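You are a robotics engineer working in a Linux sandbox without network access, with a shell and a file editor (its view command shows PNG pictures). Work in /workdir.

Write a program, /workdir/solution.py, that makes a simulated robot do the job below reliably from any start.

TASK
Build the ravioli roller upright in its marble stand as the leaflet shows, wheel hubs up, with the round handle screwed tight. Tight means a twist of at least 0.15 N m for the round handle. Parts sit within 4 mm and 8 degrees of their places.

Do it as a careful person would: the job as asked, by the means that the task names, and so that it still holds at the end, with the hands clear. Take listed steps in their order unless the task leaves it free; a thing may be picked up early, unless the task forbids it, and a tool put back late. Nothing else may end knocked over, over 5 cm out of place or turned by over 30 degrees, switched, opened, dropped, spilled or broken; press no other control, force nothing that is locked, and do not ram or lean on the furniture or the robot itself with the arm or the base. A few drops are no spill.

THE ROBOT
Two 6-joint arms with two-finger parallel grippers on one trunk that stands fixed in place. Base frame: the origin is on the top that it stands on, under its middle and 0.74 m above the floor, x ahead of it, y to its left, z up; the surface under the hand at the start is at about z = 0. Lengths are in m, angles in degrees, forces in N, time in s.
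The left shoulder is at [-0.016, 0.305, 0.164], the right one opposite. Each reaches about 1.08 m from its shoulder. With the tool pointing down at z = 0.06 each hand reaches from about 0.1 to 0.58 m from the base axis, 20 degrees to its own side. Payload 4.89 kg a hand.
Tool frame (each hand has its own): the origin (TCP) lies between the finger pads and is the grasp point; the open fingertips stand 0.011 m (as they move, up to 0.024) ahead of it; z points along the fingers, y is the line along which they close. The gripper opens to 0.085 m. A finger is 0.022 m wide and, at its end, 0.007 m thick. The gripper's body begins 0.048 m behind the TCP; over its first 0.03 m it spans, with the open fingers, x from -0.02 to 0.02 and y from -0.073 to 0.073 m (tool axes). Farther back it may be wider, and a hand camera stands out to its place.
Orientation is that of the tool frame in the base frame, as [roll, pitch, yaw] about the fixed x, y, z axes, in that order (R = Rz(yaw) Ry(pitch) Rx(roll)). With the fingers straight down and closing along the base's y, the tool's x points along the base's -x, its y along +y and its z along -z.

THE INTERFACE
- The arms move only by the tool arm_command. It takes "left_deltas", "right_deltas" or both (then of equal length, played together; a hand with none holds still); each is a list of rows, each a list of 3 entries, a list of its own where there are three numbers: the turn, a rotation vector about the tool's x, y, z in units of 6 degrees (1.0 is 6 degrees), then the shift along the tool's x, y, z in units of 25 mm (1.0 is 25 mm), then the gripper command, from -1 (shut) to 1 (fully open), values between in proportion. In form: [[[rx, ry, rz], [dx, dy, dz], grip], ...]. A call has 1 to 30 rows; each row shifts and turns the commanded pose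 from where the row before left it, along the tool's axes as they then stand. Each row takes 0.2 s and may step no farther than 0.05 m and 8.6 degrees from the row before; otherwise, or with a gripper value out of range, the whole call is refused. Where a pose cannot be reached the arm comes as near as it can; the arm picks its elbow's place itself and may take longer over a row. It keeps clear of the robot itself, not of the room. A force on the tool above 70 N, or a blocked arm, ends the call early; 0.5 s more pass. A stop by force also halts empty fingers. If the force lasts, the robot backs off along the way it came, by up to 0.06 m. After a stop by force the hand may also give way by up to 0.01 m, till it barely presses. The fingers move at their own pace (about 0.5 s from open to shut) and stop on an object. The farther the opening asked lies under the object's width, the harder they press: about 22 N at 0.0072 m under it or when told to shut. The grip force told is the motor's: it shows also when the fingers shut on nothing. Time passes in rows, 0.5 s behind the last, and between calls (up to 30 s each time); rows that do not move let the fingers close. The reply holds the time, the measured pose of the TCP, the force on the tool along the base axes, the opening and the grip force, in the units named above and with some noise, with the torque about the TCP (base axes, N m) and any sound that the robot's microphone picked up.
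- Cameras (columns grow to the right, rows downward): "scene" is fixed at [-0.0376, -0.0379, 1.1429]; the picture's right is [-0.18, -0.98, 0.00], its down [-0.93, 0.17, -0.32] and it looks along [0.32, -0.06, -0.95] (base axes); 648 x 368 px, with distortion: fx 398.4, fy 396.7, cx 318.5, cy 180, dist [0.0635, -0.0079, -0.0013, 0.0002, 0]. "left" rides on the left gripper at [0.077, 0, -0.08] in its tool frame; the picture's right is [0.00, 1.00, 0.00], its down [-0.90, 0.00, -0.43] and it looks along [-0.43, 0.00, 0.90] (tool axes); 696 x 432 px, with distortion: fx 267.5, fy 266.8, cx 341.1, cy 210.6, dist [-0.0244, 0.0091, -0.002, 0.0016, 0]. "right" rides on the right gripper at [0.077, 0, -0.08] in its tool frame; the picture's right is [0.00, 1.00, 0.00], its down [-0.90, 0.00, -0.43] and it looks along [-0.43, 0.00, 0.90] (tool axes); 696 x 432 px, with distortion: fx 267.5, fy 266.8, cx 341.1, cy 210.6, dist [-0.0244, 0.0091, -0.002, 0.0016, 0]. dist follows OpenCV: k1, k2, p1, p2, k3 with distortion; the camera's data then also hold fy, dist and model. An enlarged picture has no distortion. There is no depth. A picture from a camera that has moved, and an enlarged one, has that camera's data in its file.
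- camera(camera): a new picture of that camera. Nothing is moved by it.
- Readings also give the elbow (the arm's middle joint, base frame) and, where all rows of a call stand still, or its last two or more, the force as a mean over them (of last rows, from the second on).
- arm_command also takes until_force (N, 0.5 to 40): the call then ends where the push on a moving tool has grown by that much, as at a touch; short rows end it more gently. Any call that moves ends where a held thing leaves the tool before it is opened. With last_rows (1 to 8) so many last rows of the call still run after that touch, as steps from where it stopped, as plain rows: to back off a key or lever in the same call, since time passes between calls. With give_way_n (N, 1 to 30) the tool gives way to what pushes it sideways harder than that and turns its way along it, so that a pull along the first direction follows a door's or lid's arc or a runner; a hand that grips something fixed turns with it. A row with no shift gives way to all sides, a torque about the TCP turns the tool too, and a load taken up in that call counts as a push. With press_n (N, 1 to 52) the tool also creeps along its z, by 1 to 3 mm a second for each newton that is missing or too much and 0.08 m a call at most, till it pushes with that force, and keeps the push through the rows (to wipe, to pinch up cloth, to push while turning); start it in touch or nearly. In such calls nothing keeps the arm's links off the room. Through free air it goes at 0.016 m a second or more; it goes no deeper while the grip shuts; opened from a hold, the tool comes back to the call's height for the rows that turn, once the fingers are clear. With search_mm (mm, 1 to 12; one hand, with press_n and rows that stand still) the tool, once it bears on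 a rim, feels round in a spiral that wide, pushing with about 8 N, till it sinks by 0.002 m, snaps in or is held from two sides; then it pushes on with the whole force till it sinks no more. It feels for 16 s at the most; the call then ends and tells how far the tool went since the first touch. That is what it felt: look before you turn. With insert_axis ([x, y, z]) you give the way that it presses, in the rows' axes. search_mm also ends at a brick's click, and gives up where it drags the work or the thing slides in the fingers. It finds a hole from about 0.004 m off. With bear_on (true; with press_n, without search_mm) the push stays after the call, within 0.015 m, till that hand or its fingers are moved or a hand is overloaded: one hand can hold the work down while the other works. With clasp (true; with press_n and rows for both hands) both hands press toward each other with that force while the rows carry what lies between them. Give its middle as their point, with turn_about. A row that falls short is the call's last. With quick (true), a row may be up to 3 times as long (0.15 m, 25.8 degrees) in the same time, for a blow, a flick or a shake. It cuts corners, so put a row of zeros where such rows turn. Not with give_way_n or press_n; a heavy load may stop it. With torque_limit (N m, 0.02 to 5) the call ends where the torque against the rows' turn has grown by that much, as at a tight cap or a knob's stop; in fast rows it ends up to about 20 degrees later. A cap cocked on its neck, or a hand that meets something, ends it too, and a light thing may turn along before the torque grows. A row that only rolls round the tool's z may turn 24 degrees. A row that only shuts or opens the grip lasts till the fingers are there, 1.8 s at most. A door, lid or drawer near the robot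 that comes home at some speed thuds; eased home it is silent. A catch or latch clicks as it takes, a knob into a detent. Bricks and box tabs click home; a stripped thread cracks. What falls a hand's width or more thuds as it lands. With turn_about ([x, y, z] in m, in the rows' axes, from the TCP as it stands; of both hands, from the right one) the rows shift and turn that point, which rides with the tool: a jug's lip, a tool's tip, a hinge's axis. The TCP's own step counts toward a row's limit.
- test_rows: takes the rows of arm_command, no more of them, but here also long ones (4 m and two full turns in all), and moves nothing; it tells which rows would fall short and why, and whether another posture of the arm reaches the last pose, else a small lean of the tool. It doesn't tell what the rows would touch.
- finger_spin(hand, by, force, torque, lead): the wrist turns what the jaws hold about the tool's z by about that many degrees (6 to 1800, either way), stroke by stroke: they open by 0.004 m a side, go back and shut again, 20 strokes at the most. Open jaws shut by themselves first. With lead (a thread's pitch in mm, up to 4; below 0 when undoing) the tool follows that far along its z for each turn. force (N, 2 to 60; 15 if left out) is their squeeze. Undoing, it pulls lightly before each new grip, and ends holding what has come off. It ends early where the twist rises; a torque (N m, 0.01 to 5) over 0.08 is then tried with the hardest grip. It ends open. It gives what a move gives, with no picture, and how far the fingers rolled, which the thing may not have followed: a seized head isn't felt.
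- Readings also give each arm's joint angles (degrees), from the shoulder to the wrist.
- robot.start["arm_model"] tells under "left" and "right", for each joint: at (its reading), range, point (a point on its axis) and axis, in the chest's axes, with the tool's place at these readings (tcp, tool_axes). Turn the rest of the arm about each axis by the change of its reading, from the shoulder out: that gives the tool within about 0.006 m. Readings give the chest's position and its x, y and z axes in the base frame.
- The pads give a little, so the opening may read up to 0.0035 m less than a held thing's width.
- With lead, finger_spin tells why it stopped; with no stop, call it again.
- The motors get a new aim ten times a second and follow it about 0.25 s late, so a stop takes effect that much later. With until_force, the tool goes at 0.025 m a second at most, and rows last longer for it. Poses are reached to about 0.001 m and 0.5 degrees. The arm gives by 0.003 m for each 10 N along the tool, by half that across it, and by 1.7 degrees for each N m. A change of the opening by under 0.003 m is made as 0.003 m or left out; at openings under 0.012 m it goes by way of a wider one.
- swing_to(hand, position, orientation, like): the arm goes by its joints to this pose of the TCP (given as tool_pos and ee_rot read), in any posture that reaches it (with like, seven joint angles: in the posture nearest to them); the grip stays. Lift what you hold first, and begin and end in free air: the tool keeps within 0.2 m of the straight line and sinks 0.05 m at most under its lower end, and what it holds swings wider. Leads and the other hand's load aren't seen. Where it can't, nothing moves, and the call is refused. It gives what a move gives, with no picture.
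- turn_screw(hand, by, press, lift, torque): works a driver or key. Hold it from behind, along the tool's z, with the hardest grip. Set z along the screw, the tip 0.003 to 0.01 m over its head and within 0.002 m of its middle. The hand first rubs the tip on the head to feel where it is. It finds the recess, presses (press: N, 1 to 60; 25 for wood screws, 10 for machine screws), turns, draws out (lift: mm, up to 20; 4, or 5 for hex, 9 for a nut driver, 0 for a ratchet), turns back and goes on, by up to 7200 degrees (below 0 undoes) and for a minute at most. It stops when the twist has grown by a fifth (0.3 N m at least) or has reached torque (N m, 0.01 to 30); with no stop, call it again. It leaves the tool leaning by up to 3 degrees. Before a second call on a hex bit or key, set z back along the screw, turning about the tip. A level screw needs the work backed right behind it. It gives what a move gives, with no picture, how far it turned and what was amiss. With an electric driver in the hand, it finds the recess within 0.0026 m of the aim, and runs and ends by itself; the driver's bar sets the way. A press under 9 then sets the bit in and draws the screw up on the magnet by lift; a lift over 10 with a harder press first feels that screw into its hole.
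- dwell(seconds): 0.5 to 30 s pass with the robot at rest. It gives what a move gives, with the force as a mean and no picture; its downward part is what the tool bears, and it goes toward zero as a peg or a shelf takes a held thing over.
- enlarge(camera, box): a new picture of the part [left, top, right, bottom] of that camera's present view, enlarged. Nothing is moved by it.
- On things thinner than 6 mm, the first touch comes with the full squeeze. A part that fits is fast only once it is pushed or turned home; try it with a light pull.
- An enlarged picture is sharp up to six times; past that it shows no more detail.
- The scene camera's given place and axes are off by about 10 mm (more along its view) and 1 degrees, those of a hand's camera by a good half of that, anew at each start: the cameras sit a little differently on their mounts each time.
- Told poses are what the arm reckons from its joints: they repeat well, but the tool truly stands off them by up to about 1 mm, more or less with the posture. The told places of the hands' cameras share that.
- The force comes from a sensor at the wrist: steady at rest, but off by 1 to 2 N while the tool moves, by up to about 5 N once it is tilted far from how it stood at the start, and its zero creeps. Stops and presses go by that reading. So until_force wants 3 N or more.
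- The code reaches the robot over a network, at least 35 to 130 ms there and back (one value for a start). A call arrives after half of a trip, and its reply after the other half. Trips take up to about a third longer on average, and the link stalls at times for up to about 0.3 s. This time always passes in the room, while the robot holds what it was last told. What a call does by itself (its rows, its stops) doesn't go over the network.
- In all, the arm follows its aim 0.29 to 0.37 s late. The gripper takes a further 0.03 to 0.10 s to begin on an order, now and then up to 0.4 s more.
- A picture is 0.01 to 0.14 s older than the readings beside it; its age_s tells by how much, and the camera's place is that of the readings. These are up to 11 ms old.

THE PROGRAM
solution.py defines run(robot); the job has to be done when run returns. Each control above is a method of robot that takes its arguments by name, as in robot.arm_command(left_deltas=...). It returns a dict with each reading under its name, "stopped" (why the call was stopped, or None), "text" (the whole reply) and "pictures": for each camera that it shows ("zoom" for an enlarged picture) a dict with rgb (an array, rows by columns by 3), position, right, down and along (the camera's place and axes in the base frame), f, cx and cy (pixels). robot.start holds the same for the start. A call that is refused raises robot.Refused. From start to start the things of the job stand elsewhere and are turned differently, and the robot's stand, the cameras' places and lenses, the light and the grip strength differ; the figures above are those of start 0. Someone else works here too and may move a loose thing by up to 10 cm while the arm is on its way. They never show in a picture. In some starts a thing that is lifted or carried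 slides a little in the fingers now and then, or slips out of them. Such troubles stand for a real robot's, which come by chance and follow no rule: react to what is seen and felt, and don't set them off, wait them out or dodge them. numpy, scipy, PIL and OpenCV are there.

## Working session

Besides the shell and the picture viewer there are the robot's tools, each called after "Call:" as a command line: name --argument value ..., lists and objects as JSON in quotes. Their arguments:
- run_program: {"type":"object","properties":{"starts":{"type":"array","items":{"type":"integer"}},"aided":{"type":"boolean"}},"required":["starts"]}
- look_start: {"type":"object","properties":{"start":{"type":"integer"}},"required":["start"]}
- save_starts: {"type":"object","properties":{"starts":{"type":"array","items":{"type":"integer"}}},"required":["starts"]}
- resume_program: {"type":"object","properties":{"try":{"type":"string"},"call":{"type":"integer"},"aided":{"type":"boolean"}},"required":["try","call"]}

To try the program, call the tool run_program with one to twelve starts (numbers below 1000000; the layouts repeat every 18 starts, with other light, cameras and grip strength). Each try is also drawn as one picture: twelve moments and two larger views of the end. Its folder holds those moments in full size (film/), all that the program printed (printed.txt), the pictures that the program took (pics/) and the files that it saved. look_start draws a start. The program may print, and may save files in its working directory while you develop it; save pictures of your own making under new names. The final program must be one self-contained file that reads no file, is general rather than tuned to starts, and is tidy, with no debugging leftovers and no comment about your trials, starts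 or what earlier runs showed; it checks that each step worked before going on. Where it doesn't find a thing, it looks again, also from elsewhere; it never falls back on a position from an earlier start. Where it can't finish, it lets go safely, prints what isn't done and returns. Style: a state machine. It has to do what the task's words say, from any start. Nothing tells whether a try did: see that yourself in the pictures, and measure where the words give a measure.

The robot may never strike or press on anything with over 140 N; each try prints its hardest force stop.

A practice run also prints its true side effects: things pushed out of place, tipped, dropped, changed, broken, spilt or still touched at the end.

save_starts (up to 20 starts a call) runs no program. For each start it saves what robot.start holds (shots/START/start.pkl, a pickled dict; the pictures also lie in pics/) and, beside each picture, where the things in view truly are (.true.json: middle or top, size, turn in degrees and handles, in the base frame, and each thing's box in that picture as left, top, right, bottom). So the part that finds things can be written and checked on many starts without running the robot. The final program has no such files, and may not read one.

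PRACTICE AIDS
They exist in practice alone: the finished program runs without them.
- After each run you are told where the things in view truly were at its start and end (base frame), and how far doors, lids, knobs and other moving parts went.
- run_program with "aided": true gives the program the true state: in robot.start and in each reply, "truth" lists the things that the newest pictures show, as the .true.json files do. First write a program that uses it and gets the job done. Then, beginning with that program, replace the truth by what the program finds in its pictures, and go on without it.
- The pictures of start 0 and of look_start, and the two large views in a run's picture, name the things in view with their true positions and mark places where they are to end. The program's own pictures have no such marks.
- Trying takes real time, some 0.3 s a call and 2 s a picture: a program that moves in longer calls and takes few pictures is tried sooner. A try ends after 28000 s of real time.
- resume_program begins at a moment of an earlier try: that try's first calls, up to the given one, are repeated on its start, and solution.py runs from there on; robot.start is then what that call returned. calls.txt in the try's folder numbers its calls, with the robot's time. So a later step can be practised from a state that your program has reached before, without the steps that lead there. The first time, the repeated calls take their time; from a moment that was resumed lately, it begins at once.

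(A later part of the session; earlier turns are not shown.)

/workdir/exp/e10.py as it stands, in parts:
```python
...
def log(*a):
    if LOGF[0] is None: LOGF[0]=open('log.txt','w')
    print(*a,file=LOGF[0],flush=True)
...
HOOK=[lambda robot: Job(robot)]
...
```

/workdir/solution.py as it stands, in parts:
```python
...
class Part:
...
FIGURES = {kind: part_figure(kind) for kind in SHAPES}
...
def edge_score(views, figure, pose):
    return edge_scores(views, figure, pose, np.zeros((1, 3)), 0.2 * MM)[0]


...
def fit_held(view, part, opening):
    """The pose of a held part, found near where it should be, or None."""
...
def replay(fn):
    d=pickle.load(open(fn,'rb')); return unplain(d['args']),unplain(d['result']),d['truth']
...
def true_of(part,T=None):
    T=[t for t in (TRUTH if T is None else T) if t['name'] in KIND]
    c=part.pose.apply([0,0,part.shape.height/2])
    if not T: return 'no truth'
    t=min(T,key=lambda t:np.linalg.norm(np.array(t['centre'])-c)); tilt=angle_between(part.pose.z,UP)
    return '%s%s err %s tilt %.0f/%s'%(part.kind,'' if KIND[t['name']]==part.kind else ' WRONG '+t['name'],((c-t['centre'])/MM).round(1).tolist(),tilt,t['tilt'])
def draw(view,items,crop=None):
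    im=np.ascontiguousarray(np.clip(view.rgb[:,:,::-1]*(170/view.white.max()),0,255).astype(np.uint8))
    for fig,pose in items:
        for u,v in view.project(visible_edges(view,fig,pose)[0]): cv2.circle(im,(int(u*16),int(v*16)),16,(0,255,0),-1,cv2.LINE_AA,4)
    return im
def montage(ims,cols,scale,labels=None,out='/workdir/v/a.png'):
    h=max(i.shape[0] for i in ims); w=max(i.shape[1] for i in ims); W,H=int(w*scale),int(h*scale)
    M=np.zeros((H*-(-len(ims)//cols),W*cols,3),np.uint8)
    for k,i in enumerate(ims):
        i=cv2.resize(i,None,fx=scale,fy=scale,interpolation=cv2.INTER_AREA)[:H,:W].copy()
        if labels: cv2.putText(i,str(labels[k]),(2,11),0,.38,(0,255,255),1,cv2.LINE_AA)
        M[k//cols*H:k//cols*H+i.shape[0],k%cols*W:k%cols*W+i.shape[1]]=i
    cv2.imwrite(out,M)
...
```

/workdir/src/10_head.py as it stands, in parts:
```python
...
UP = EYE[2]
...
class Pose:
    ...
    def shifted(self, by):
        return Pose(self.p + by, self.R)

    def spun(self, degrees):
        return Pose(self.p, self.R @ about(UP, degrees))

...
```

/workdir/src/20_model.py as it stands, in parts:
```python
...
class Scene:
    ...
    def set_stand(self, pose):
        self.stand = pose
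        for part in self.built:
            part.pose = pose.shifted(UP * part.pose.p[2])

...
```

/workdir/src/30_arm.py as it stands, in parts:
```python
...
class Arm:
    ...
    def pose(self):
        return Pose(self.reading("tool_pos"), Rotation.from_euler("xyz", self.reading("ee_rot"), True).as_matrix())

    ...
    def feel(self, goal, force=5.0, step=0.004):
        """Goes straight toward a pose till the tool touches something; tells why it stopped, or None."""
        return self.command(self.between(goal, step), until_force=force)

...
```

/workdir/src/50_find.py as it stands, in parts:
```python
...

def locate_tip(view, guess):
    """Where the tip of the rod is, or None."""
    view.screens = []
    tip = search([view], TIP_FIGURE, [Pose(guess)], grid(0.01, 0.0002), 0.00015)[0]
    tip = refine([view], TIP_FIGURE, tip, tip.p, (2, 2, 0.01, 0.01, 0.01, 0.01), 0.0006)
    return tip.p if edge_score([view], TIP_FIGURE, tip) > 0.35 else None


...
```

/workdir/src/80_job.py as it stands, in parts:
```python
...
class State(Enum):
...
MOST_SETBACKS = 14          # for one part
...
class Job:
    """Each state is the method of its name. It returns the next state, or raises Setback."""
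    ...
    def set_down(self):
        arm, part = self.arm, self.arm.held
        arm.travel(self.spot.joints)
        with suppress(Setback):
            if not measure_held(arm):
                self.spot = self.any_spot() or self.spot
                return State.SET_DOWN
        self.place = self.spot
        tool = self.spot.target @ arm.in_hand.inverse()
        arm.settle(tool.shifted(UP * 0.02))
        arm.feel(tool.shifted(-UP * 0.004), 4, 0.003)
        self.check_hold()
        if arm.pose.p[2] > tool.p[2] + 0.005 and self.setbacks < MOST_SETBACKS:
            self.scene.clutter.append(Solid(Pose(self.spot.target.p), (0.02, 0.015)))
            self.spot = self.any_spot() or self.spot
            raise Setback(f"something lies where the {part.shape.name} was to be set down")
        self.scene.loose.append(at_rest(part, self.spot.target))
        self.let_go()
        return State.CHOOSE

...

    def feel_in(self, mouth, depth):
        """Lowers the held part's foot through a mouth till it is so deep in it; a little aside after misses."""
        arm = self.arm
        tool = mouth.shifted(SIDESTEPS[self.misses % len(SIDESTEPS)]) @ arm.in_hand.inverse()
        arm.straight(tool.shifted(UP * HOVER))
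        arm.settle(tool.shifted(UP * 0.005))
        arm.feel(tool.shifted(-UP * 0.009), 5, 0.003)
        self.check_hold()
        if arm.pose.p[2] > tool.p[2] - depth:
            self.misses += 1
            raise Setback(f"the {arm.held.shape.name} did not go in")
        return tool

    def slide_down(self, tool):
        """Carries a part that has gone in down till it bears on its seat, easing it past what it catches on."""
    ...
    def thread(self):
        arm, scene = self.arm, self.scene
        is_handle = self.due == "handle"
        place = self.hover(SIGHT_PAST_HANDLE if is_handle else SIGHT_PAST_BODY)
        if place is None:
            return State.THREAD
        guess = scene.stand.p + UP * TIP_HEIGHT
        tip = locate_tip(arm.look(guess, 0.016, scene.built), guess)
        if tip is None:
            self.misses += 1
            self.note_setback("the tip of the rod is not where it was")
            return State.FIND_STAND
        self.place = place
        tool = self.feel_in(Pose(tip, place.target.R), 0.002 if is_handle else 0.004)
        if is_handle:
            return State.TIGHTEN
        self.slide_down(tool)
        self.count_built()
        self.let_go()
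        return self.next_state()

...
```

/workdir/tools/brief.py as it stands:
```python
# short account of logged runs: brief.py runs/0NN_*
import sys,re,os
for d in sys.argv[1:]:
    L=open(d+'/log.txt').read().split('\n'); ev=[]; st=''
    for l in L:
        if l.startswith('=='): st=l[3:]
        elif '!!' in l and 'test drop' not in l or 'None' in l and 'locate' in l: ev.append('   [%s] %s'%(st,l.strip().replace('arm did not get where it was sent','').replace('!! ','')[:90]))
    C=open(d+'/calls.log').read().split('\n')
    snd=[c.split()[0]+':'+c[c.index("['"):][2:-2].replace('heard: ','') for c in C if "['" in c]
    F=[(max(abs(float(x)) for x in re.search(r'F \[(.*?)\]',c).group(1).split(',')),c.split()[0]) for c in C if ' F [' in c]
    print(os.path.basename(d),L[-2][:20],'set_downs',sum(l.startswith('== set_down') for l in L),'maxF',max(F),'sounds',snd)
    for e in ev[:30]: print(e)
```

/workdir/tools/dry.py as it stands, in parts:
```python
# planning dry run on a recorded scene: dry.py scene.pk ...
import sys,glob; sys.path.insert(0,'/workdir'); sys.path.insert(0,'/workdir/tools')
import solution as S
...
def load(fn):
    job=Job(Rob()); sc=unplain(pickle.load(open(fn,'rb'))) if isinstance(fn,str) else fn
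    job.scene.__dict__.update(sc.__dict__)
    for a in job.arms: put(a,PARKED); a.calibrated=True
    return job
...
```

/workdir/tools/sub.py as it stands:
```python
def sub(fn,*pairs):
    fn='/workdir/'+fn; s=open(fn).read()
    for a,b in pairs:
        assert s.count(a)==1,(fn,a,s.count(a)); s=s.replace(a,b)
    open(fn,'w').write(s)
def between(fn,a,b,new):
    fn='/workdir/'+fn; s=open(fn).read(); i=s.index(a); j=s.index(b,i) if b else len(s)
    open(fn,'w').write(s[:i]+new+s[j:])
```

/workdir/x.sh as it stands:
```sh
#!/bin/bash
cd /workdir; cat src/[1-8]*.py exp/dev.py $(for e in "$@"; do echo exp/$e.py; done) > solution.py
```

```bash
cd /workdir; cat > exp/shift.py <<'EOF'
def hook(robot):
    job=Job(robot); sc=job.scene; k=1 if robot.start['left_tool_pos'][1]>0 else -1
    todo={('plant_axle',0):(.03*k,-.02,20),('thread',2):(.025,.025*k,0),('thread',5):(-.007,.005,0),('thread',10):(-.02*k,.01,10),('choose',7):(.03,-.04*k,0)}
    for name in ('plant_axle','thread','choose'):
        def w(f,name=name):
            def g():
                s=todo.pop((name,len(sc.built)),None)
                if s: sc.set_stand(sc.stand.shifted([s[0],s[1],0]).spun(s[2])); log('    !! SHIFT',s)
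                return f()
            return g
        setattr(job,name,w(getattr(job,name)))
    ls=least_squares
    def ls2(f,x):
        r=ls(f,x); log('    calib cost %.2f'%r.cost, r.x.round(2).tolist()); return r
    globals()['least_squares']=ls2
    return job
HOOK[0]=hook
EOF
./x.sh e10 shift; python3 -c "import solution"
```

```text
(no output)
```

Call:
run_program --starts '[4,6,7]' --aided true

```text
start 4: the program ran to its end; ended at 929 s after 544 calls; force stops 0; side effects: none; picture: runs/030_start4/film.png
truly, at the start (base frame, m): marble stand middle [0.327, 0.023, 0.032], turned 70.0 degrees; axle middle [0.45, -0.07, 0.023], turned 87.0 degrees; fluted wheel middle [0.122, 0.08, 0.007], turned -74.0 degrees; long spacer middle [0.189, 0.039, 0.015], turned -72.0 degrees; fluted wheel middle [0.235, 0.296, 0.019], turned 176.0 degrees; short spacer middle [0.183, -0.049, 0.008], turned 137.0 degrees; fluted wheel middle [0.37, 0.218, 0.019], turned 164.0 degrees; short spacer middle [0.321, 0.146, 0.02], turned -175.0 degrees; fluted wheel middle [0.388, 0.303, 0.019], turned 167.0 degrees; long spacer middle [0.298, -0.13, 0.027], turned 149.0 degrees; fluted wheel middle [0.456, 0.201, 0.019], turned 117.0 degrees; round handle middle [0.356, -0.189, 0.025], turned 60.0 degrees; ravioli roller leaflet middle [0.63, 0.3, 0.133], turned -90.0 degrees; green t-shirt middle [0.633, -0.091, 0.032], its own corners (two of the hem, then the upper outer ends) [[0.554, -0.095, 0.001], [0.626, -0.087, 0.001], [0.682, -0.189, 0.001], [0.578, -0.014, 0.001]], the middle of its top edge [0.717, -0.113, 0.005], 21% lying open; red tea towel middle [0.46, -0.473, 0.02], its own corners [[0.569, -0.397, 0.001], [0.516, -0.496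, 0.001], [0.513, -0.508, 0.013], [0.373, -0.435, 0.006]], 22% lying open
truly, at the end (base frame, m): marble stand middle [0.327, 0.023, 0.032], turned 70.0 degrees; axle middle [0.328, 0.023, 0.144], turned 161.0 degrees; fluted wheel middle [0.328, 0.024, 0.203], turned -33.0 degrees; long spacer middle [0.327, 0.024, 0.225], turned -59.0 degrees; fluted wheel middle [0.328, 0.023, 0.102], turned -129.0 degrees; short spacer middle [0.327, 0.024, 0.189], turned 168.0 degrees; fluted wheel middle [0.327, 0.024, 0.174], turned -155.0 degrees; short spacer middle [0.327, 0.024, 0.16], turned -164.0 degrees; fluted wheel middle [0.327, 0.024, 0.145], turned 158.0 degrees; long spacer middle [0.327, 0.024, 0.124], turned 38.0 degrees; fluted wheel middle [0.327, 0.024, 0.246], turned 160.0 degrees; round handle middle [0.327, 0.023, 0.289], turned -66.0 degrees
Setback: the stand is not where it was
Setback: the left arm did not get where it was sent (stopped in row 5 (left hand): the held thing left the tool; the commanded pose is now the measured one)
Setback: the tip of the rod is not where it was
Setback: the left arm did not get where it was sent (stopped in row 2 (left hand): the held thing left the tool; the commanded pose is now the measured one)
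Setback: the tip of the rod is not where it was
The roller is built and tight.

start 6: the program ran to its end; ended at 913 s after 517 calls; force stops 0; side effects: none; picture: runs/030_start6/film.png
truly, at the start (base frame, m): marble stand middle [0.295, -0.1, 0.032], turned -90.0 degrees; axle middle [0.45, -0.22, 0.023], turned 83.0 degrees; fluted wheel middle [0.255, 0.025, 0.019], turned -90.0 degrees; long spacer middle [0.179, -0.293, 0.012], turned -88.0 degrees; short spacer middle [0.188, -0.121, 0.008], turned -103.0 degrees; fluted wheel middle [0.433, 0.002, 0.019], turned -140.0 degrees; short spacer middle [0.352, -0.273, 0.02], turned -115.0 degrees; fluted wheel middle [0.33, 0.154, 0.019], turned -39.0 degrees; long spacer middle [0.398, -0.32, 0.027], turned 177.0 degrees; fluted wheel middle [0.464, 0.12, 0.019], turned -123.0 degrees; round handle middle [0.317, -0.351, 0.025], turned -166.0 degrees; red tea towel middle [0.46, -0.623, 0.02], its own corners [[0.569, -0.547, 0.001], [0.517, -0.646, 0.001], [0.513, -0.658, 0.013], [0.374, -0.585, 0.006]], 22% lying open; ravioli roller leaflet middle [0.631, 0.187, 0.133], turned -90.0 degrees; green t-shirt middle [0.633, -0.24, 0.032], its own corners (two of the hem, then the upper outer ends) [[0.554, -0.245, 0.001], [0.626, -0.236, 0.001], [0.682, -0.339, 0.001], [0.578, -0.164, 0.001]], the middle of its top edge [0.717, -0.263, 0.005], 21% lying open; ravioli roller board middle [0.355, -0.1, 0.012], turned -90.0 degrees
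truly, at the end (base frame, m): marble stand middle [0.295, -0.1, 0.032], turned -90.0 degrees; axle middle [0.295, -0.1, 0.144], turned -91.0 degrees; fluted wheel middle [0.294, -0.1, 0.174], turned -100.0 degrees; long spacer middle [0.295, -0.1, 0.225], turned 57.0 degrees; fluted wheel middle [0.296, -0.1, 0.102], turned 119.0 degrees; short spacer middle [0.294, -0.1, 0.189], turned 176.0 degrees; fluted wheel middle [0.295, -0.099, 0.203], turned -70.0 degrees; fluted wheel middle [0.295, -0.099, 0.145], turned -11.0 degrees; long spacer middle [0.295, -0.099, 0.124], turned -163.0 degrees; fluted wheel middle [0.295, -0.1, 0.246], turned -25.0 degrees; round handle middle [0.295, -0.1, 0.289], turned -31.0 degrees
Setback: the stand is not where it was
Setback: the tip of the rod is not where it was
Setback: the tip of the rod is not where it was
Setback: the tip of the rod is not where it was
The roller is built and tight.

start 7: the program ran to its end; ended at 869 s after 504 calls; force stops 0; side effects: none; picture: runs/030_start7/film.png
truly, at the start (base frame, m): marble stand middle [0.252, -0.008, 0.032], turned -90.0 degrees; axle middle [0.408, -0.127, 0.023], turned 83.0 degrees; fluted wheel middle [0.189, 0.147, 0.019], turned -170.0 degrees; long spacer middle [0.134, 0.033, 0.015], turned -132.0 degrees; fluted wheel middle [0.154, 0.246, 0.016], turned 11.0 degrees; short spacer middle [0.171, -0.179, 0.02], turned 36.0 degrees; fluted wheel middle [0.283, 0.115, 0.019], turned 114.0 degrees; short spacer middle [0.311, -0.132, 0.02], turned -93.0 degrees; fluted wheel middle [0.325, 0.251, 0.019], turned -125.0 degrees; long spacer middle [0.404, 0.027, 0.027], turned -60.0 degrees; fluted wheel middle [0.421, 0.11,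 0.019], turned -171.0 degrees; round handle middle [0.219, -0.257, 0.025], turned 126.0 degrees; ravioli roller leaflet middle [0.58, 0.25, 0.133], turned -90.0 degrees; green t-shirt middle [0.583, -0.141, 0.032], its own corners (two of the hem, then the upper outer ends) [[0.504, -0.145, 0.001], [0.576, -0.137, 0.001], [0.632, -0.239, 0.001], [0.528, -0.064, 0.001]], the middle of its top edge [0.667, -0.163, 0.005], 21% lying open; ravioli roller board middle [0.312, -0.007, 0.012], turned -90.0 degrees
truly, at the end (base frame, m): marble stand middle [0.252, -0.008, 0.032], turned -90.0 degrees; axle middle [0.253, -0.008, 0.144], turned -88.0 degrees; fluted wheel middle [0.252, -0.008, 0.145], turned -158.0 degrees; long spacer middle [0.253, -0.008, 0.225], turned -158.0 degrees; fluted wheel middle [0.253, -0.008, 0.246], turned 71.0 degrees; fluted wheel middle [0.253, -0.008, 0.174], turned 116.0 degrees; short spacer middle [0.252, -0.008, 0.189], turned -109.0 degrees; fluted wheel middle [0.253, -0.008, 0.102], turned -83.0 degrees; long spacer middle [0.252, -0.007, 0.124], turned -37.0 degrees; fluted wheel middle [0.253, -0.007, 0.203], turned -129.0 degrees; round handle middle [0.253, -0.008, 0.289], turned -78.0 degrees
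Setback: the stand is not where it was
Setback: the tip of the rod is not where it was
Setback: the tip of the rod is not where it was
Setback: the tip of the rod is not where it was
The roller is built and tight.
```

```bash
cd /workdir; python3 tools/brief.py runs/030_* | cut -c1-200; grep -h "calib cost" runs/030_*/log.txt | awk 'NR%3==0'; grep -h cpu runs/030_*/log.txt | sort | uniq -c; grep -h "locate_tip" runs/030_*/log.txt | tr -d ' \n' | sed 's/locate_tip/ /g'
```

```text
030_start4 end t=929 set_downs 2 maxF (11.5, '345.7') sounds ['292.3:thud', '694.0:thud']
   [plant_axle t=145 rec=16 built=0] SHIFT (0.03, -0.02, 20)
   [thread t=288 rec=26 built=2] SHIFT (0.025, 0.025, 0)
   [thread t=288 rec=26 built=2] Setback the left  (stopped in row 5 (left hand): the held thing left the tool; the command
   [thread t=474 rec=42 built=5] SHIFT (-0.007, 0.005, 0)
   [choose t=533 rec=47 built=7] SHIFT (0.03, -0.04, 0)
   [thread t=559 rec=49 built=7] locate_tip None
   [set_down t=693 rec=63 built=10] Setback the left  (stopped in row 2 (left hand): the held thing left the tool; the command
   [thread t=771 rec=69 built=10] SHIFT (-0.02, 0.01, 10)
   [thread t=771 rec=69 built=10] locate_tip None
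030_start6 end t=913 set_downs 1 maxF (2.8, '61.3') sounds []
   [plant_axle t=150 rec=18 built=0] SHIFT (-0.03, -0.02, 20)
   [thread t=300 rec=29 built=2] SHIFT (0.025, -0.025, 0)
   [thread t=300 rec=29 built=2] locate_tip None
   [thread t=463 rec=45 built=5] SHIFT (-0.007, 0.005, 0)
   [choose t=535 rec=51 built=7] SHIFT (0.03, 0.04, 0)
   [thread t=562 rec=53 built=7] locate_tip None
   [thread t=754 rec=69 built=10] SHIFT (0.02, 0.01, 10)
   [thread t=754 rec=69 built=10] locate_tip None
030_start7 end t=869 set_downs 1 maxF (4.0, '457.2') sounds []
   [plant_axle t=147 rec=17 built=0] SHIFT (0.03, -0.02, 20)
   [thread t=286 rec=27 built=2] SHIFT (0.025, 0.025, 0)
   [thread t=286 rec=27 built=2] locate_tip None
   [thread t=441 rec=42 built=5] SHIFT (-0.007, 0.005, 0)
   [choose t=504 rec=47 built=7] SHIFT (0.03, -0.04, 0)
   [thread t=532 rec=49 built=7] locate_tip None
   [thread t=715 rec=65 built=10] SHIFT (-0.02, 0.01, 10)
   [thread t=715 rec=65 built=10] locate_tip None
    calib cost 6.28 [-0.98, 0.37, 0.63, -0.46, -0.28, -0.53, -0.04]
    calib cost 13.48 [0.74, 0.35, -1.06, -0.3, -0.77, -0.32, -1.02]
    calib cost 6.78 [-0.22, 0.1, 1.31, 0.5, 0.63, 0.33, -0.89]
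    calib cost 11.32 [1.68, -0.72, 0.21, 0.52, -0.47, -0.78, -0.03]
    calib cost 7.60 [0.95, 0.29, -1.13, -0.35, -0.7, 0.18, 0.54]
    calib cost 42.91 [-0.38, 1.49, -1.54, -0.81, -0.28, -0.8, 1.56]
      1    cpu 18
      1    cpu 20
      1    cpu 22
 [-0.3,-0.2,0.0] [1.5,2.2,0.0] [0.2,2.4,0.0] [0.3,2.5,0.0] [7.2,-2.7,0.0] [7.2,-2.8,0.0] None [2.4,1.6,0.0] [2.4,1.6,0.0] [1.3,1.3,0.0] None [4.4,-0.2,0.0] [-0.8,0.5,0.0] None [1.1,0.5,-0.0] [0.7,0.4,0.0] [1.1,0.4,0.0] [8.1,-4.7,-0.0] [7.6,-4.8,0.0] None [0.3,0.4,0.0] [0.1,0.6,0.0] [0.0,0.5,0.0] None [-1.1,0.7,0.0] [-0.5,0.3,0.0] None [1.0,2.6,0.0] [1.0,2.7,0.0] [1.4,2.1,0.0] [8.2,-2.1,0.0] [8.7,-2.7,0.0] None [1.6,2.8,0.0] [1.8,2.6,0.0] [1.9,2.4,0.0] None [1.9,2.5,0.0]
```

```bash
cd /workdir; grep -n -A22 "== thread t=288" runs/030_start4/log.txt | cut -c1-170; grep -B3 -A3 "^345.7" runs/030_start4/calls.log | cut -c1-200; grep -B1 "cpu" runs/030_*/log.txt | cut -c1-120
```

```text
58:== thread t=288 rec=26 built=2
59-    !! SHIFT (0.025, 0.025, 0)
60-   !! Setback the left arm did not get where it was sent (stopped in row 5 (left hand): the held thing left the tool; the commanded pose is now the measured one)
61-== recover t=292 rec=26 built=2
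62-== survey t=293 rec=26 built=2
63-    [387.0, 303.0, 19.0] wheel err [-0.5, 0.2, -0.5] tilt 0/0
64-    [455.0, 201.0, 19.0] wheel err [-0.7, -0.1, -0.5] tilt 0/0
65-    [369.0, 218.0, 19.0] wheel err [-0.7, 0.2, -0.5] tilt 0/0
66-    [121.0, 81.0, 7.0] wheel err [-1.1, 1.0, -0.5] tilt 0/0
67-    [354.0, -188.0, 25.0] handle err [-1.2, -2.3, -0.0] tilt 90/90
68-    [188.0, 40.0, 15.0] long err [-1.5, 0.7, -0.0] tilt 0/0
69-    [320.0, 146.0, 20.0] short err [-0.9, 0.4, -0.0] tilt 0/0
70-    [181.0, -48.0, 8.0] short err [-1.6, 0.7, -0.0] tilt 0/0
71-    [267.0, -136.0, 25.0] long err [-0.2, -1.6, 0.5] tilt 90/90
72-    clutter [[439.0, -150.0, 12.0], [449.0, -154.0, 12.0]]
73-== choose t=302 rec=29 built=2
74-    right long [267.0, -136.0, 25.0] lean 53 cost 1.2 spot None
75-== approach t=302 rec=29 built=2
76-    right long err [0.4, -1.3, 0.5] tilt 90/90 [267.0, -135.0, 24.0] lean 53 cost 1.2 spot None
77-== grasp t=312 rec=30 built=2
78-    feel z 41.7 left [-0.0, -0.1, 0.7] F [1.0, 1.0, 0.0] open 36.8 
79-== thread t=326 rec=30 built=2
80-    held moved [-0.9, 0.3, -2.8] turn [0.2, 0.7, 0.0] long err [2.3, -1.1, -0.3] tilt 1/5
340.5 right arm_command 1 p [338.0, 14.4, 296.9] F [2.1, 0.8, 1.4] T [-0.23, 0.08, 0.23] open 23.2 grip 40.7  
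342.3 right arm_command 5 p [339.1, 15.4, 282.3] F [1.9, 0.4, 1.7] T [-0.24, 0.04, 0.18] open 23.2 grip 40.7  
343.6 right arm_command 22 p [338.8, 15.7, 275.1] F [2.0, 0.7, 2.9] T [-0.24, 0.08, 0.19] open 23.2 grip 40.7 stopped in row 3 (right hand): the force on the tool changed by as much as was asked; the 
345.7 right arm_command 7 p [340.0, 15.2, 274.8] F [1.6, 0.4, 11.5] T [-0.18, 0.14, 0.16] open 23.2 grip 40.9  
346.7 right arm_command 21 p [339.4, 14.9, 274.9] F [1.8, 1.2, 1.2] T [-0.29, 0.09, 0.2] open 23.2 grip 40.8 stopped in row 2 (right hand): the force on the tool changed by as much as was asked; the c
348.9 right arm_command 7 p [339.9, 15.1, 275.0] F [1.9, 0.5, 10.9] T [-0.16, 0.21, 0.14] open 23.2 grip 40.7  
349.9 right arm_command 21 p [339.3, 15.0, 273.9] F [1.9, 0.6, 1.0] T [-0.19, 0.1, 0.17] open 23.2 grip 41.0 stopped in row 2 (right hand): the force on the tool changed by as much as was asked; the c
runs/030_start4/log.txt-== survey t=87 rec=2 built=0
runs/030_start4/log.txt:   cpu 18
--
runs/030_start6/log.txt-== survey t=88 rec=2 built=0
runs/030_start6/log.txt:   cpu 22
--
runs/030_start7/log.txt-== survey t=87 rec=2 built=0
runs/030_start7/log.txt:   cpu 20
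```

```bash
cd /workdir; sed -n 79,100p runs/030_start4/log.txt | cut -c1-170; grep -h "held moved" runs/02[34]_*/log.txt runs/030_*/log.txt | grep -E "tilt [0-9]+/([3-9]|[1-9][0-9])" | cut -c1-150 | head -30
```

```text
== thread t=326 rec=30 built=2
    held moved [-0.9, 0.3, -2.8] turn [0.2, 0.7, 0.0] long err [2.3, -1.1, -0.3] tilt 1/5
== thread t=334 rec=31 built=2
    held moved [-0.1, -0.0, 0.7] turn [0.0, 1.4, 0.0] long err [1.3, -0.7, -0.7] tilt 1/4
    locate_tip [1.5, 2.2, 0.0]
    feel z 282.3 left [0.3, 0.2, -0.2] F [2.0, 0.0, 2.0] open 23.2 
    feel z 275.1 left [-0.0, 0.5, 143.6] F [2.0, 1.0, 3.0] open 23.2 stopped in row 3 (right hand):
    feel z 274.9 left [0.6, -0.3, 143.4] F [2.0, 1.0, 1.0] open 23.2 stopped in row 2 (right hand):
    feel z 273.9 left [0.5, -0.2, 142.4] F [2.0, 1.0, 1.0] open 23.2 stopped in row 2 (right hand):
    feel z 136.5 left [0.6, 0.1, 5.0] F [2.0, 0.0, 3.0] open 23.2 stopped in row 20 (right hand)
== choose t=361 rec=33 built=3
    left wheel [387.0, 303.0, 19.0] lean 53 cost 0.4 spot None
== approach t=361 rec=33 built=3
    left wheel err [-0.6, -0.5, -0.5] tilt 0/0 [387.0, 303.0, 19.0] lean 53 cost 0.4 spot None
== grasp t=378 rec=35 built=3
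    feel z 40.0 left [-0.2, 0.4, -0.2] F [1.0, -2.0, 3.0] open 32.0 
== thread t=391 rec=35 built=3
    held moved [-0.3, 0.1, -0.8] turn [-0.1, 0.3, -0.1] wheel err [-0.4, -0.2, 0.4] tilt 0/0
    locate_tip [0.2, 2.4, 0.0]
    feel z 283.2 left [0.2, 0.1, 0.3] F [1.0, -3.0, 2.0] open 19.6 
    feel z 167.2 left [0.1, -0.6, 5.3] F [1.0, -2.0, 4.0] open 19.6 stopped in row 18 (left hand):
== choose t=412 rec=37 built=4
    held moved [-1.7, 0.3, 3.5] turn [-0.5, 1.4, -0.3] short err [-0.8, 0.7, -1.0] tilt 2/5
    held moved [-0.1, 0.2, 0.2] turn [-1.1, -0.0, -0.7] short err [-0.6, 0.4, -1.2] tilt 1/4
    held moved [-0.9, 0.2, 2.9] turn [0.1, -0.4, 0.1] handle err [0.8, 0.1, 0.4] tilt 90/90
    held moved [-0.1, -0.1, 0.3] turn [-0.0, 0.3, 0.1] handle err [0.3, 0.1, -0.4] tilt 90/90
    held moved [-0.4, 0.2, 0.1] turn [-0.7, 2.3, -0.6] long err [0.7, 0.2, -0.8] tilt 3/3
    held moved [-4.8, 0.3, 10.5] turn [0.3, 0.8, 0.2] handle err [-0.8, 0.6, -10.3] tilt 1/4
    held moved [-0.5, 0.0, 0.6] turn [0.1, -0.3, 0.1] handle err [-1.6, 1.2, -10.9] tilt 0/4
    held moved [-1.1, 0.3, 1.5] turn [-0.3, 0.2, -0.2] long err [-0.0, 0.4, -0.6] tilt 1/180
    held moved [1.1, -0.1, -0.4] turn [-0.1, 1.0, -0.1] axle err [-0.5, -0.4, 0.2] tilt 89/90
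    held moved [0.3, 0.2, 1.0] turn [0.1, -2.1, -0.0] wheel err [0.4, 0.4, 0.0] tilt 2/3
    held moved [-0.2, 0.2, 0.1] turn [0.1, 0.1, -0.0] handle err [0.0, -0.1, 0.2] tilt 90/90
    held moved [-0.7, 0.3, 2.7] turn [0.2, 0.9, 0.1] short err [-0.8, 0.4, -0.9] tilt 1/180
    held moved [-0.0, -0.0, 0.1] turn [0.1, -0.1, 0.1] short err [0.4, 0.5, -1.2] tilt 0/179
    held moved [-3.1, 0.2, 1.4] turn [0.0, -2.2, -0.1] wheel err [0.1, -0.1, -0.2] tilt 2/3
    held moved [-1.0, -0.4, 2.2] turn [0.4, 0.0, 0.2] short err [-0.1, -0.4, -0.6] tilt 0/180
    held moved [-0.9, 0.3, -2.8] turn [0.2, 0.7, 0.0] long err [2.3, -1.1, -0.3] tilt 1/5
    held moved [-0.1, -0.0, 0.7] turn [0.0, 1.4, 0.0] long err [1.3, -0.7, -0.7] tilt 1/4
    held moved [-0.9, -0.1, 1.4] turn [-0.0, 0.2, 0.0] long err [0.4, -0.3, -0.8] tilt 0/180
```

```bash
cd /workdir; grep -l "handle err \[-0.8, 0.6, -10.3\]" runs/0*/log.txt; f=$(grep -l "handle err \[-0.8, 0.6, -10.3\]" runs/0*/log.txt | head -1); grep -B8 -A16 "handle err \[-0.8, 0.6, -10.3\]" $f | cut -c1-150
```

```text
runs/023_start15/log.txt
    feel z 267.5 left [-0.2, 0.2, 5.1] F [3.0, -1.0, 1.0] open 18.3 stopped in row 3 (left hand): 
== choose t=597 rec=57 built=10
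    right handle [167.0, -212.0, 25.0] lean 50 cost 1.2 spot [326.0, 159.0, 12.0]
== approach t=597 rec=57 built=10
    right handle err [0.7, 0.1, 0.0] tilt 90/90 [168.0, -214.0, 25.0] lean 50 cost 1.2 spot [326.0, 159.0, 12.0]
== grasp t=606 rec=58 built=10
    feel z 41.4 left [-0.6, 0.2, 0.2] F [0.0, -1.0, 1.0] open 38.4 
== set_down t=620 rec=58 built=10
    held moved [-4.8, 0.3, 10.5] turn [0.3, 0.8, 0.2] handle err [-0.8, 0.6, -10.3] tilt 1/4
== set_down t=629 rec=59 built=10
    held moved [-0.5, 0.0, 0.6] turn [0.1, -0.3, 0.1] handle err [-1.6, 1.2, -10.9] tilt 0/4
    feel z 72.6 left [-0.4, 0.4, -0.3] F [-1.0, -1.0, -2.0] open 25.7 
== choose t=639 rec=60 built=10
    left handle [326.0, 159.0, 47.0] lean 0 cost 0.5 spot None
== approach t=639 rec=60 built=10
    left handle err [0.7, -0.3, -0.0] tilt 0/0 [325.0, 160.0, 47.0] lean 0 cost 0.5 spot None
== grasp t=649 rec=61 built=10
    feel z 75.5 left [0.1, 0.2, -0.1] F [1.0, -1.0, 1.0] open 37.5 
== thread t=659 rec=61 built=10
    held moved [0.2, 0.0, 2.8] turn [-0.1, 0.4, -0.0] handle err [0.2, -0.4, -0.3] tilt 0/0
== thread t=664 rec=62 built=10
    held moved [-0.0, 0.0, -0.0] turn [-0.0, -0.0, -0.0] handle err [0.1, 0.2, -0.6] tilt 0/0
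    locate_tip [0.5, 0.0, 0.0]
    feel z 326.0 left [0.3, -0.3, 4.6] F [0.0, -0.0, 1.0] open 25.7 stopped in row 5 (left hand): 
== tighten t=673 rec=64 built=10
```

```bash
cd /workdir; ./x.sh e10; cat > tools/fh.py <<'EOF'
import sys,glob; sys.path.insert(0,'/workdir')
from solution import *
ims=[]
for f in sys.argv[1:]:
    a,r0,T=replay(f); view,part,op=a; r=fit_held(*a); fig=FIGURES[part.kind]
    print(f,'guess',true_of(part,T),'| now',r and true_of(Part(part.kind,r),T), r and '%.2f'%edge_score([view],fig,r),'%.2f'%edge_score([view],fig,part.pose))
    ims+=[draw(view,[(fig,part.pose)]),draw(view,[(fig,r or part.pose)])]
montage(ims[:8],4,.6)
EOF
python3 tools/fh.py runs/023_start15/rec/059_fit_held.pkl runs/023_start15/rec/060_fit_held.pkl
```

```text
runs/023_start15/rec/059_fit_held.pkl guess handle err [3.7, -1.3, 0.1] tilt 0/4 | now handle err [-0.8, 0.6, -10.3] tilt 1/4 0.72 0.43
runs/023_start15/rec/060_fit_held.pkl guess handle err [-1.4, 1.1, -10.1] tilt 0/4 | now handle err [-1.6, 1.2, -10.9] tilt 0/4 0.72 0.71
```

View /workdir/v/a.png

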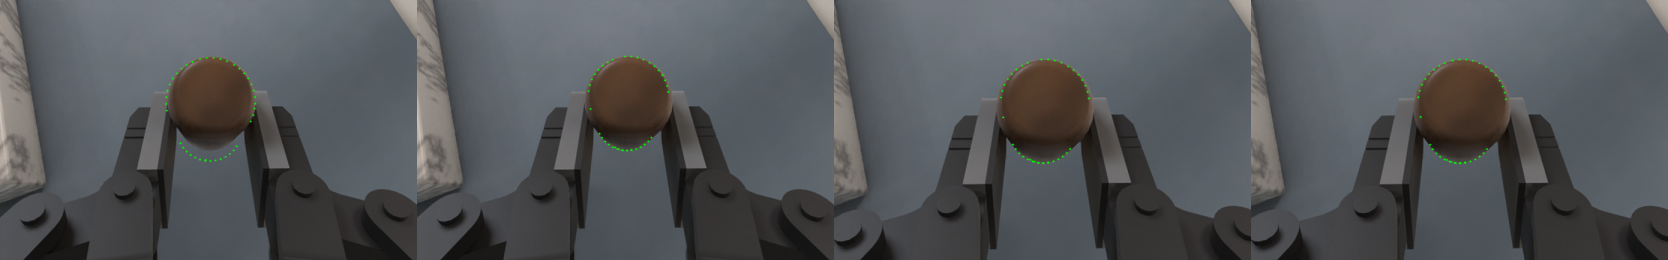

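```bash
cd /workdir; for f in runs/02[3-5]*/log.txt runs/030*/log.txt; do grep -B1 "== tighten" $f | grep feel | sed -E 's/.*left \[[^,]*,[^,]*, ([^]]*)\].*open [0-9.]+ (.{0,4}).*/\1\2/' ; done | tr '\n' ' '; echo; for f in runs/02[3-5]*/log.txt runs/030*/log.txt; do grep -A3 "== set_down" $f | grep feel | sed -E 's/.*left \[[^,]*,[^,]*, ([^]]*)\].*open [0-9.]+ (.{0,4}).*/\1\2/' ; done | tr '\n' ' '
cat > /tmp/ed.py <<'EOF'
import sys; sys.path.insert(0,'/workdir/tools')
from sub import *
sub('src/80_job.py',
('arm.feel(tool.shifted(-UP * 0.004), 4, 0.003)','arm.feel(tool.shifted(-UP * 0.014), 4, 0.003)'),
('if arm.pose.p[2] > tool.p[2] + 0.005 and self.setbacks < MOST_SETBACKS:','if arm.pose.p[2] - tool.p[2] > 0.005 * (1 + self.setbacks):'),
('''    def feel_in(self, mouth, depth):
        """Lowers the held part's foot through a mouth till it is so deep in it; a little aside after misses."""
''','''    def feel_in(self, mouth, least, most=np.inf):
        """Lowers the held part's foot through a mouth, where it is to go so deep; a little aside after misses."""
'''),
('if arm.pose.p[2] > tool.p[2] - depth:','if not least < tool.p[2] - arm.pose.p[2] < most:'),
('''        tool = self.feel_in(Pose(tip, place.target.R), 0.002 if is_handle else 0.004)
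        if is_handle:
            return State.TIGHTEN
        self.slide_down(tool)
''','''        mouth = Pose(tip, place.target.R)
        if is_handle:
            self.feel_in(mouth, 0.002, 0.008)
            return State.TIGHTEN
        self.slide_down(self.feel_in(mouth, 0.004))
'''),
)
EOF
python3 /tmp/ed.py
```

```text
4.4stop 3.9stop 4.5stop 4.6stop 4.0stop 4.3stop 4.3stop 4.1stop 4.1stop 4.2stop 4.4stop 4.4stop 4.2stop 4.0stop 4.1stop 3.7stop 4.6stop 4.0stop 3.9stop 
3.0stop 3.1stop 3.6stop 3.8stop -0.3 3.1stop 3.4stop 3.8stop 3.7stop 3.4stop 4.0stop 3.6stop 3.5stop 3.7stop 2.7stop 3.9stop 2.5stop 3.9stop 
```

```bash
cd /workdir; cat > build.sh <<'EOF'
#!/bin/bash
cd /workdir; python3 - <<'PY'
import glob
open('solution.py','w').write('\n\n\n'.join(open(f).read().strip('\n') for f in sorted(glob.glob('src/*.py')))+'\n')
PY
EOF
chmod +x build.sh; ./build.sh; awk 'length>120{print FILENAME": "FNR": "length}' solution.py; python3 -m pyflakes solution.py 2>&1 | head; python3 - <<'EOF'
import ast,re,collections
s=open('/workdir/solution.py').read(); t=ast.parse(s)
names=set()
for n in ast.walk(t):
    if isinstance(n,(ast.FunctionDef,ast.ClassDef)): names.add(n.name)
    if isinstance(n,ast.Name) and isinstance(n.ctx,ast.Store): names.add(n.id)
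    if isinstance(n,ast.Attribute) and isinstance(n.ctx,ast.Store): names.add(n.attr)
    if isinstance(n,ast.alias): names.add(n.name)
print([n for n in names if len(re.findall(r'\b%s\b'%re.escape(n),s))<2])
for f in ast.walk(t):
    if isinstance(f,ast.FunctionDef):
        st={n.id for n in ast.walk(f) if isinstance(n,ast.Name) and isinstance(n.ctx,ast.Store)}|{a.arg for a in f.args.args}
        ld={n.id for n in ast.walk(f) if isinstance(n,ast.Name) and isinstance(n.ctx,ast.Load)}
        u=st-ld-{'_','self'}
        if u: print(f.name,u)
print(len(s.split('\n')))
EOF
ls shots/0 shots/0/* | head -20; python3 - <<'EOF'
import json,glob,cv2,numpy as np
ims=[]
for k in range(18):
    best=None
    for f in glob.glob(f'/workdir/shots/{k}/**/*.true.json',recursive=True):
        T=json.load(open(f)); T=T if isinstance(T,list) else T.get('things',T)
        for t in T:
            if 'leaflet' in t['name']:
                b=t.get('box'); 
                if b and (best is None or (b[2]-b[0])*(b[3]-b[1])>best[0]): best=((b[2]-b[0])*(b[3]-b[1]),f,b)
    print(k,best and (best[0],best[1].split('/')[-1]),end='; ')
EOF
```

```text
python3.13: No module named pyflakes
['raise_hands', 'thread', 'approach', 'finish', '__matmul__', 'tighten', 'grasp', 'unscrew', 'choose', 'numpy', 'find_stand', 'calibrate', 'plant_axle', 'check_seat']
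1958
shots/0/start.pkl

shots/0:
pics
start.pkl

shots/0/pics:
000_left.json
000_left.png
000_left.true.json
000_right.json
000_right.png
000_right.true.json
000_scene.json
000_scene.png
000_scene.true.json
0 (114660, '000_left.true.json'); 1 (164096, '000_left.true.json'); 2 (163170, '000_left.true.json'); 3 (108619, '000_left.true.json'); 4 (94374, '000_left.true.json'); 5 (126735, '000_left.true.json'); 6 (84812, '000_left.true.json'); 7 (116402, '000_left.true.json'); 8 (95914, '000_left.true.json'); 9 (98326, '000_left.true.json'); 10 (101019, '000_left.true.json'); 11 (106326, '000_left.true.json'); 12 (110589, '000_left.true.json'); 13 (100902, '000_left.true.json'); 14 (79664, '000_left.true.json'); 15 (154160, '000_left.true.json'); 16 (83214, '000_left.true.json'); 17 (148050, '000_left.true.json'); 
```

```bash
cd /workdir; python3 - <<'EOF'
import json,glob,cv2,numpy as np
ims=[]
for k in range(18):
    best=None
    for cam in ('left','right','scene'):
        T=json.load(open(f'shots/{k}/pics/000_{cam}.true.json')); T=T if isinstance(T,list) else T.get('things',T)
        t=[t for t in T if 'leaflet' in t['name']]
        if not t: continue
        c=np.array(t[0]['centre']); J=json.load(open(f'shots/{k}/pics/000_{cam}.json')); im=cv2.imread(f'shots/{k}/pics/000_{cam}.png')
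        a=np.radians(55); u=np.array([0,-1,0.]); v=-np.array([np.cos(a),0,np.sin(a)])
        U,V=np.meshgrid(np.linspace(-.24,.24,320),np.linspace(-.17,.17,226)); P=c+U[...,None]*u+V[...,None]*v-np.array(J['position'])
        x,y,z=[P@np.array(J[n]) for n in ('right','down','along')]; z=np.maximum(z,1e-3)
        px,py=(J['f']*x/z+J['cx']).astype(np.float32),(J['f']*y/z+J['cy']).astype(np.float32)
        w=cv2.remap(im,px,py,cv2.INTER_CUBIC); s=(w.sum(2)>0).mean()+(.15 if cam!='scene' else 0)
        if best is None or s>best[0]: best=(s,w)
    ims.append(best[1])
cv2.imwrite('v/a.png',np.vstack([np.hstack(ims[r*6:r*6+6]) for r in range(3)]))
EOF
```

```text
(no output)
```

View /workdir/v/a.png

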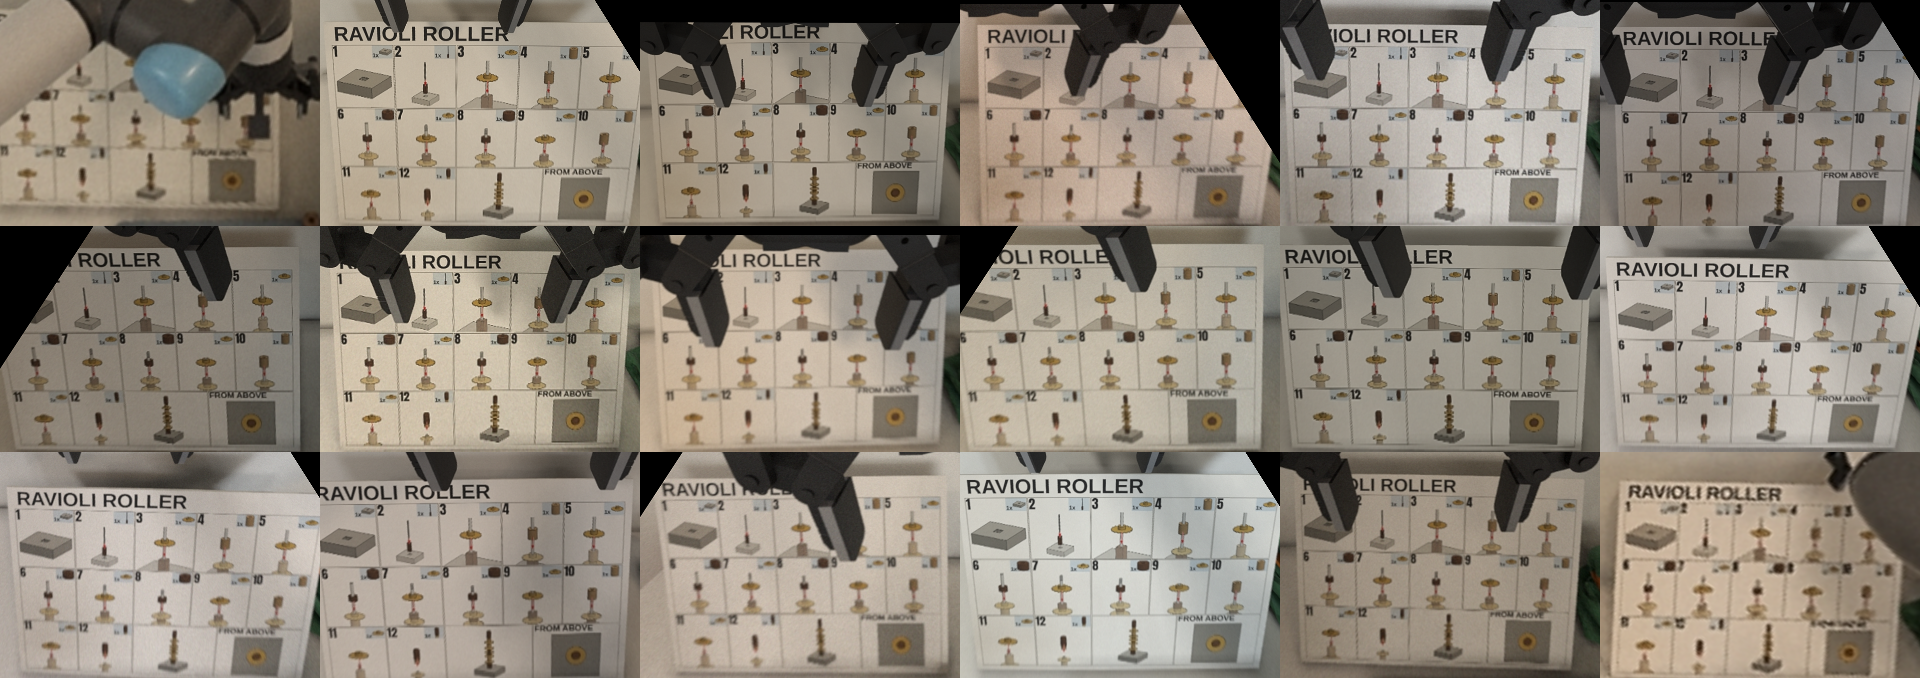

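```bash
cd /workdir; ./build.sh; cp solution.py v/final_v1.py; python3 -c "import solution"
```

```text
(no output)
```

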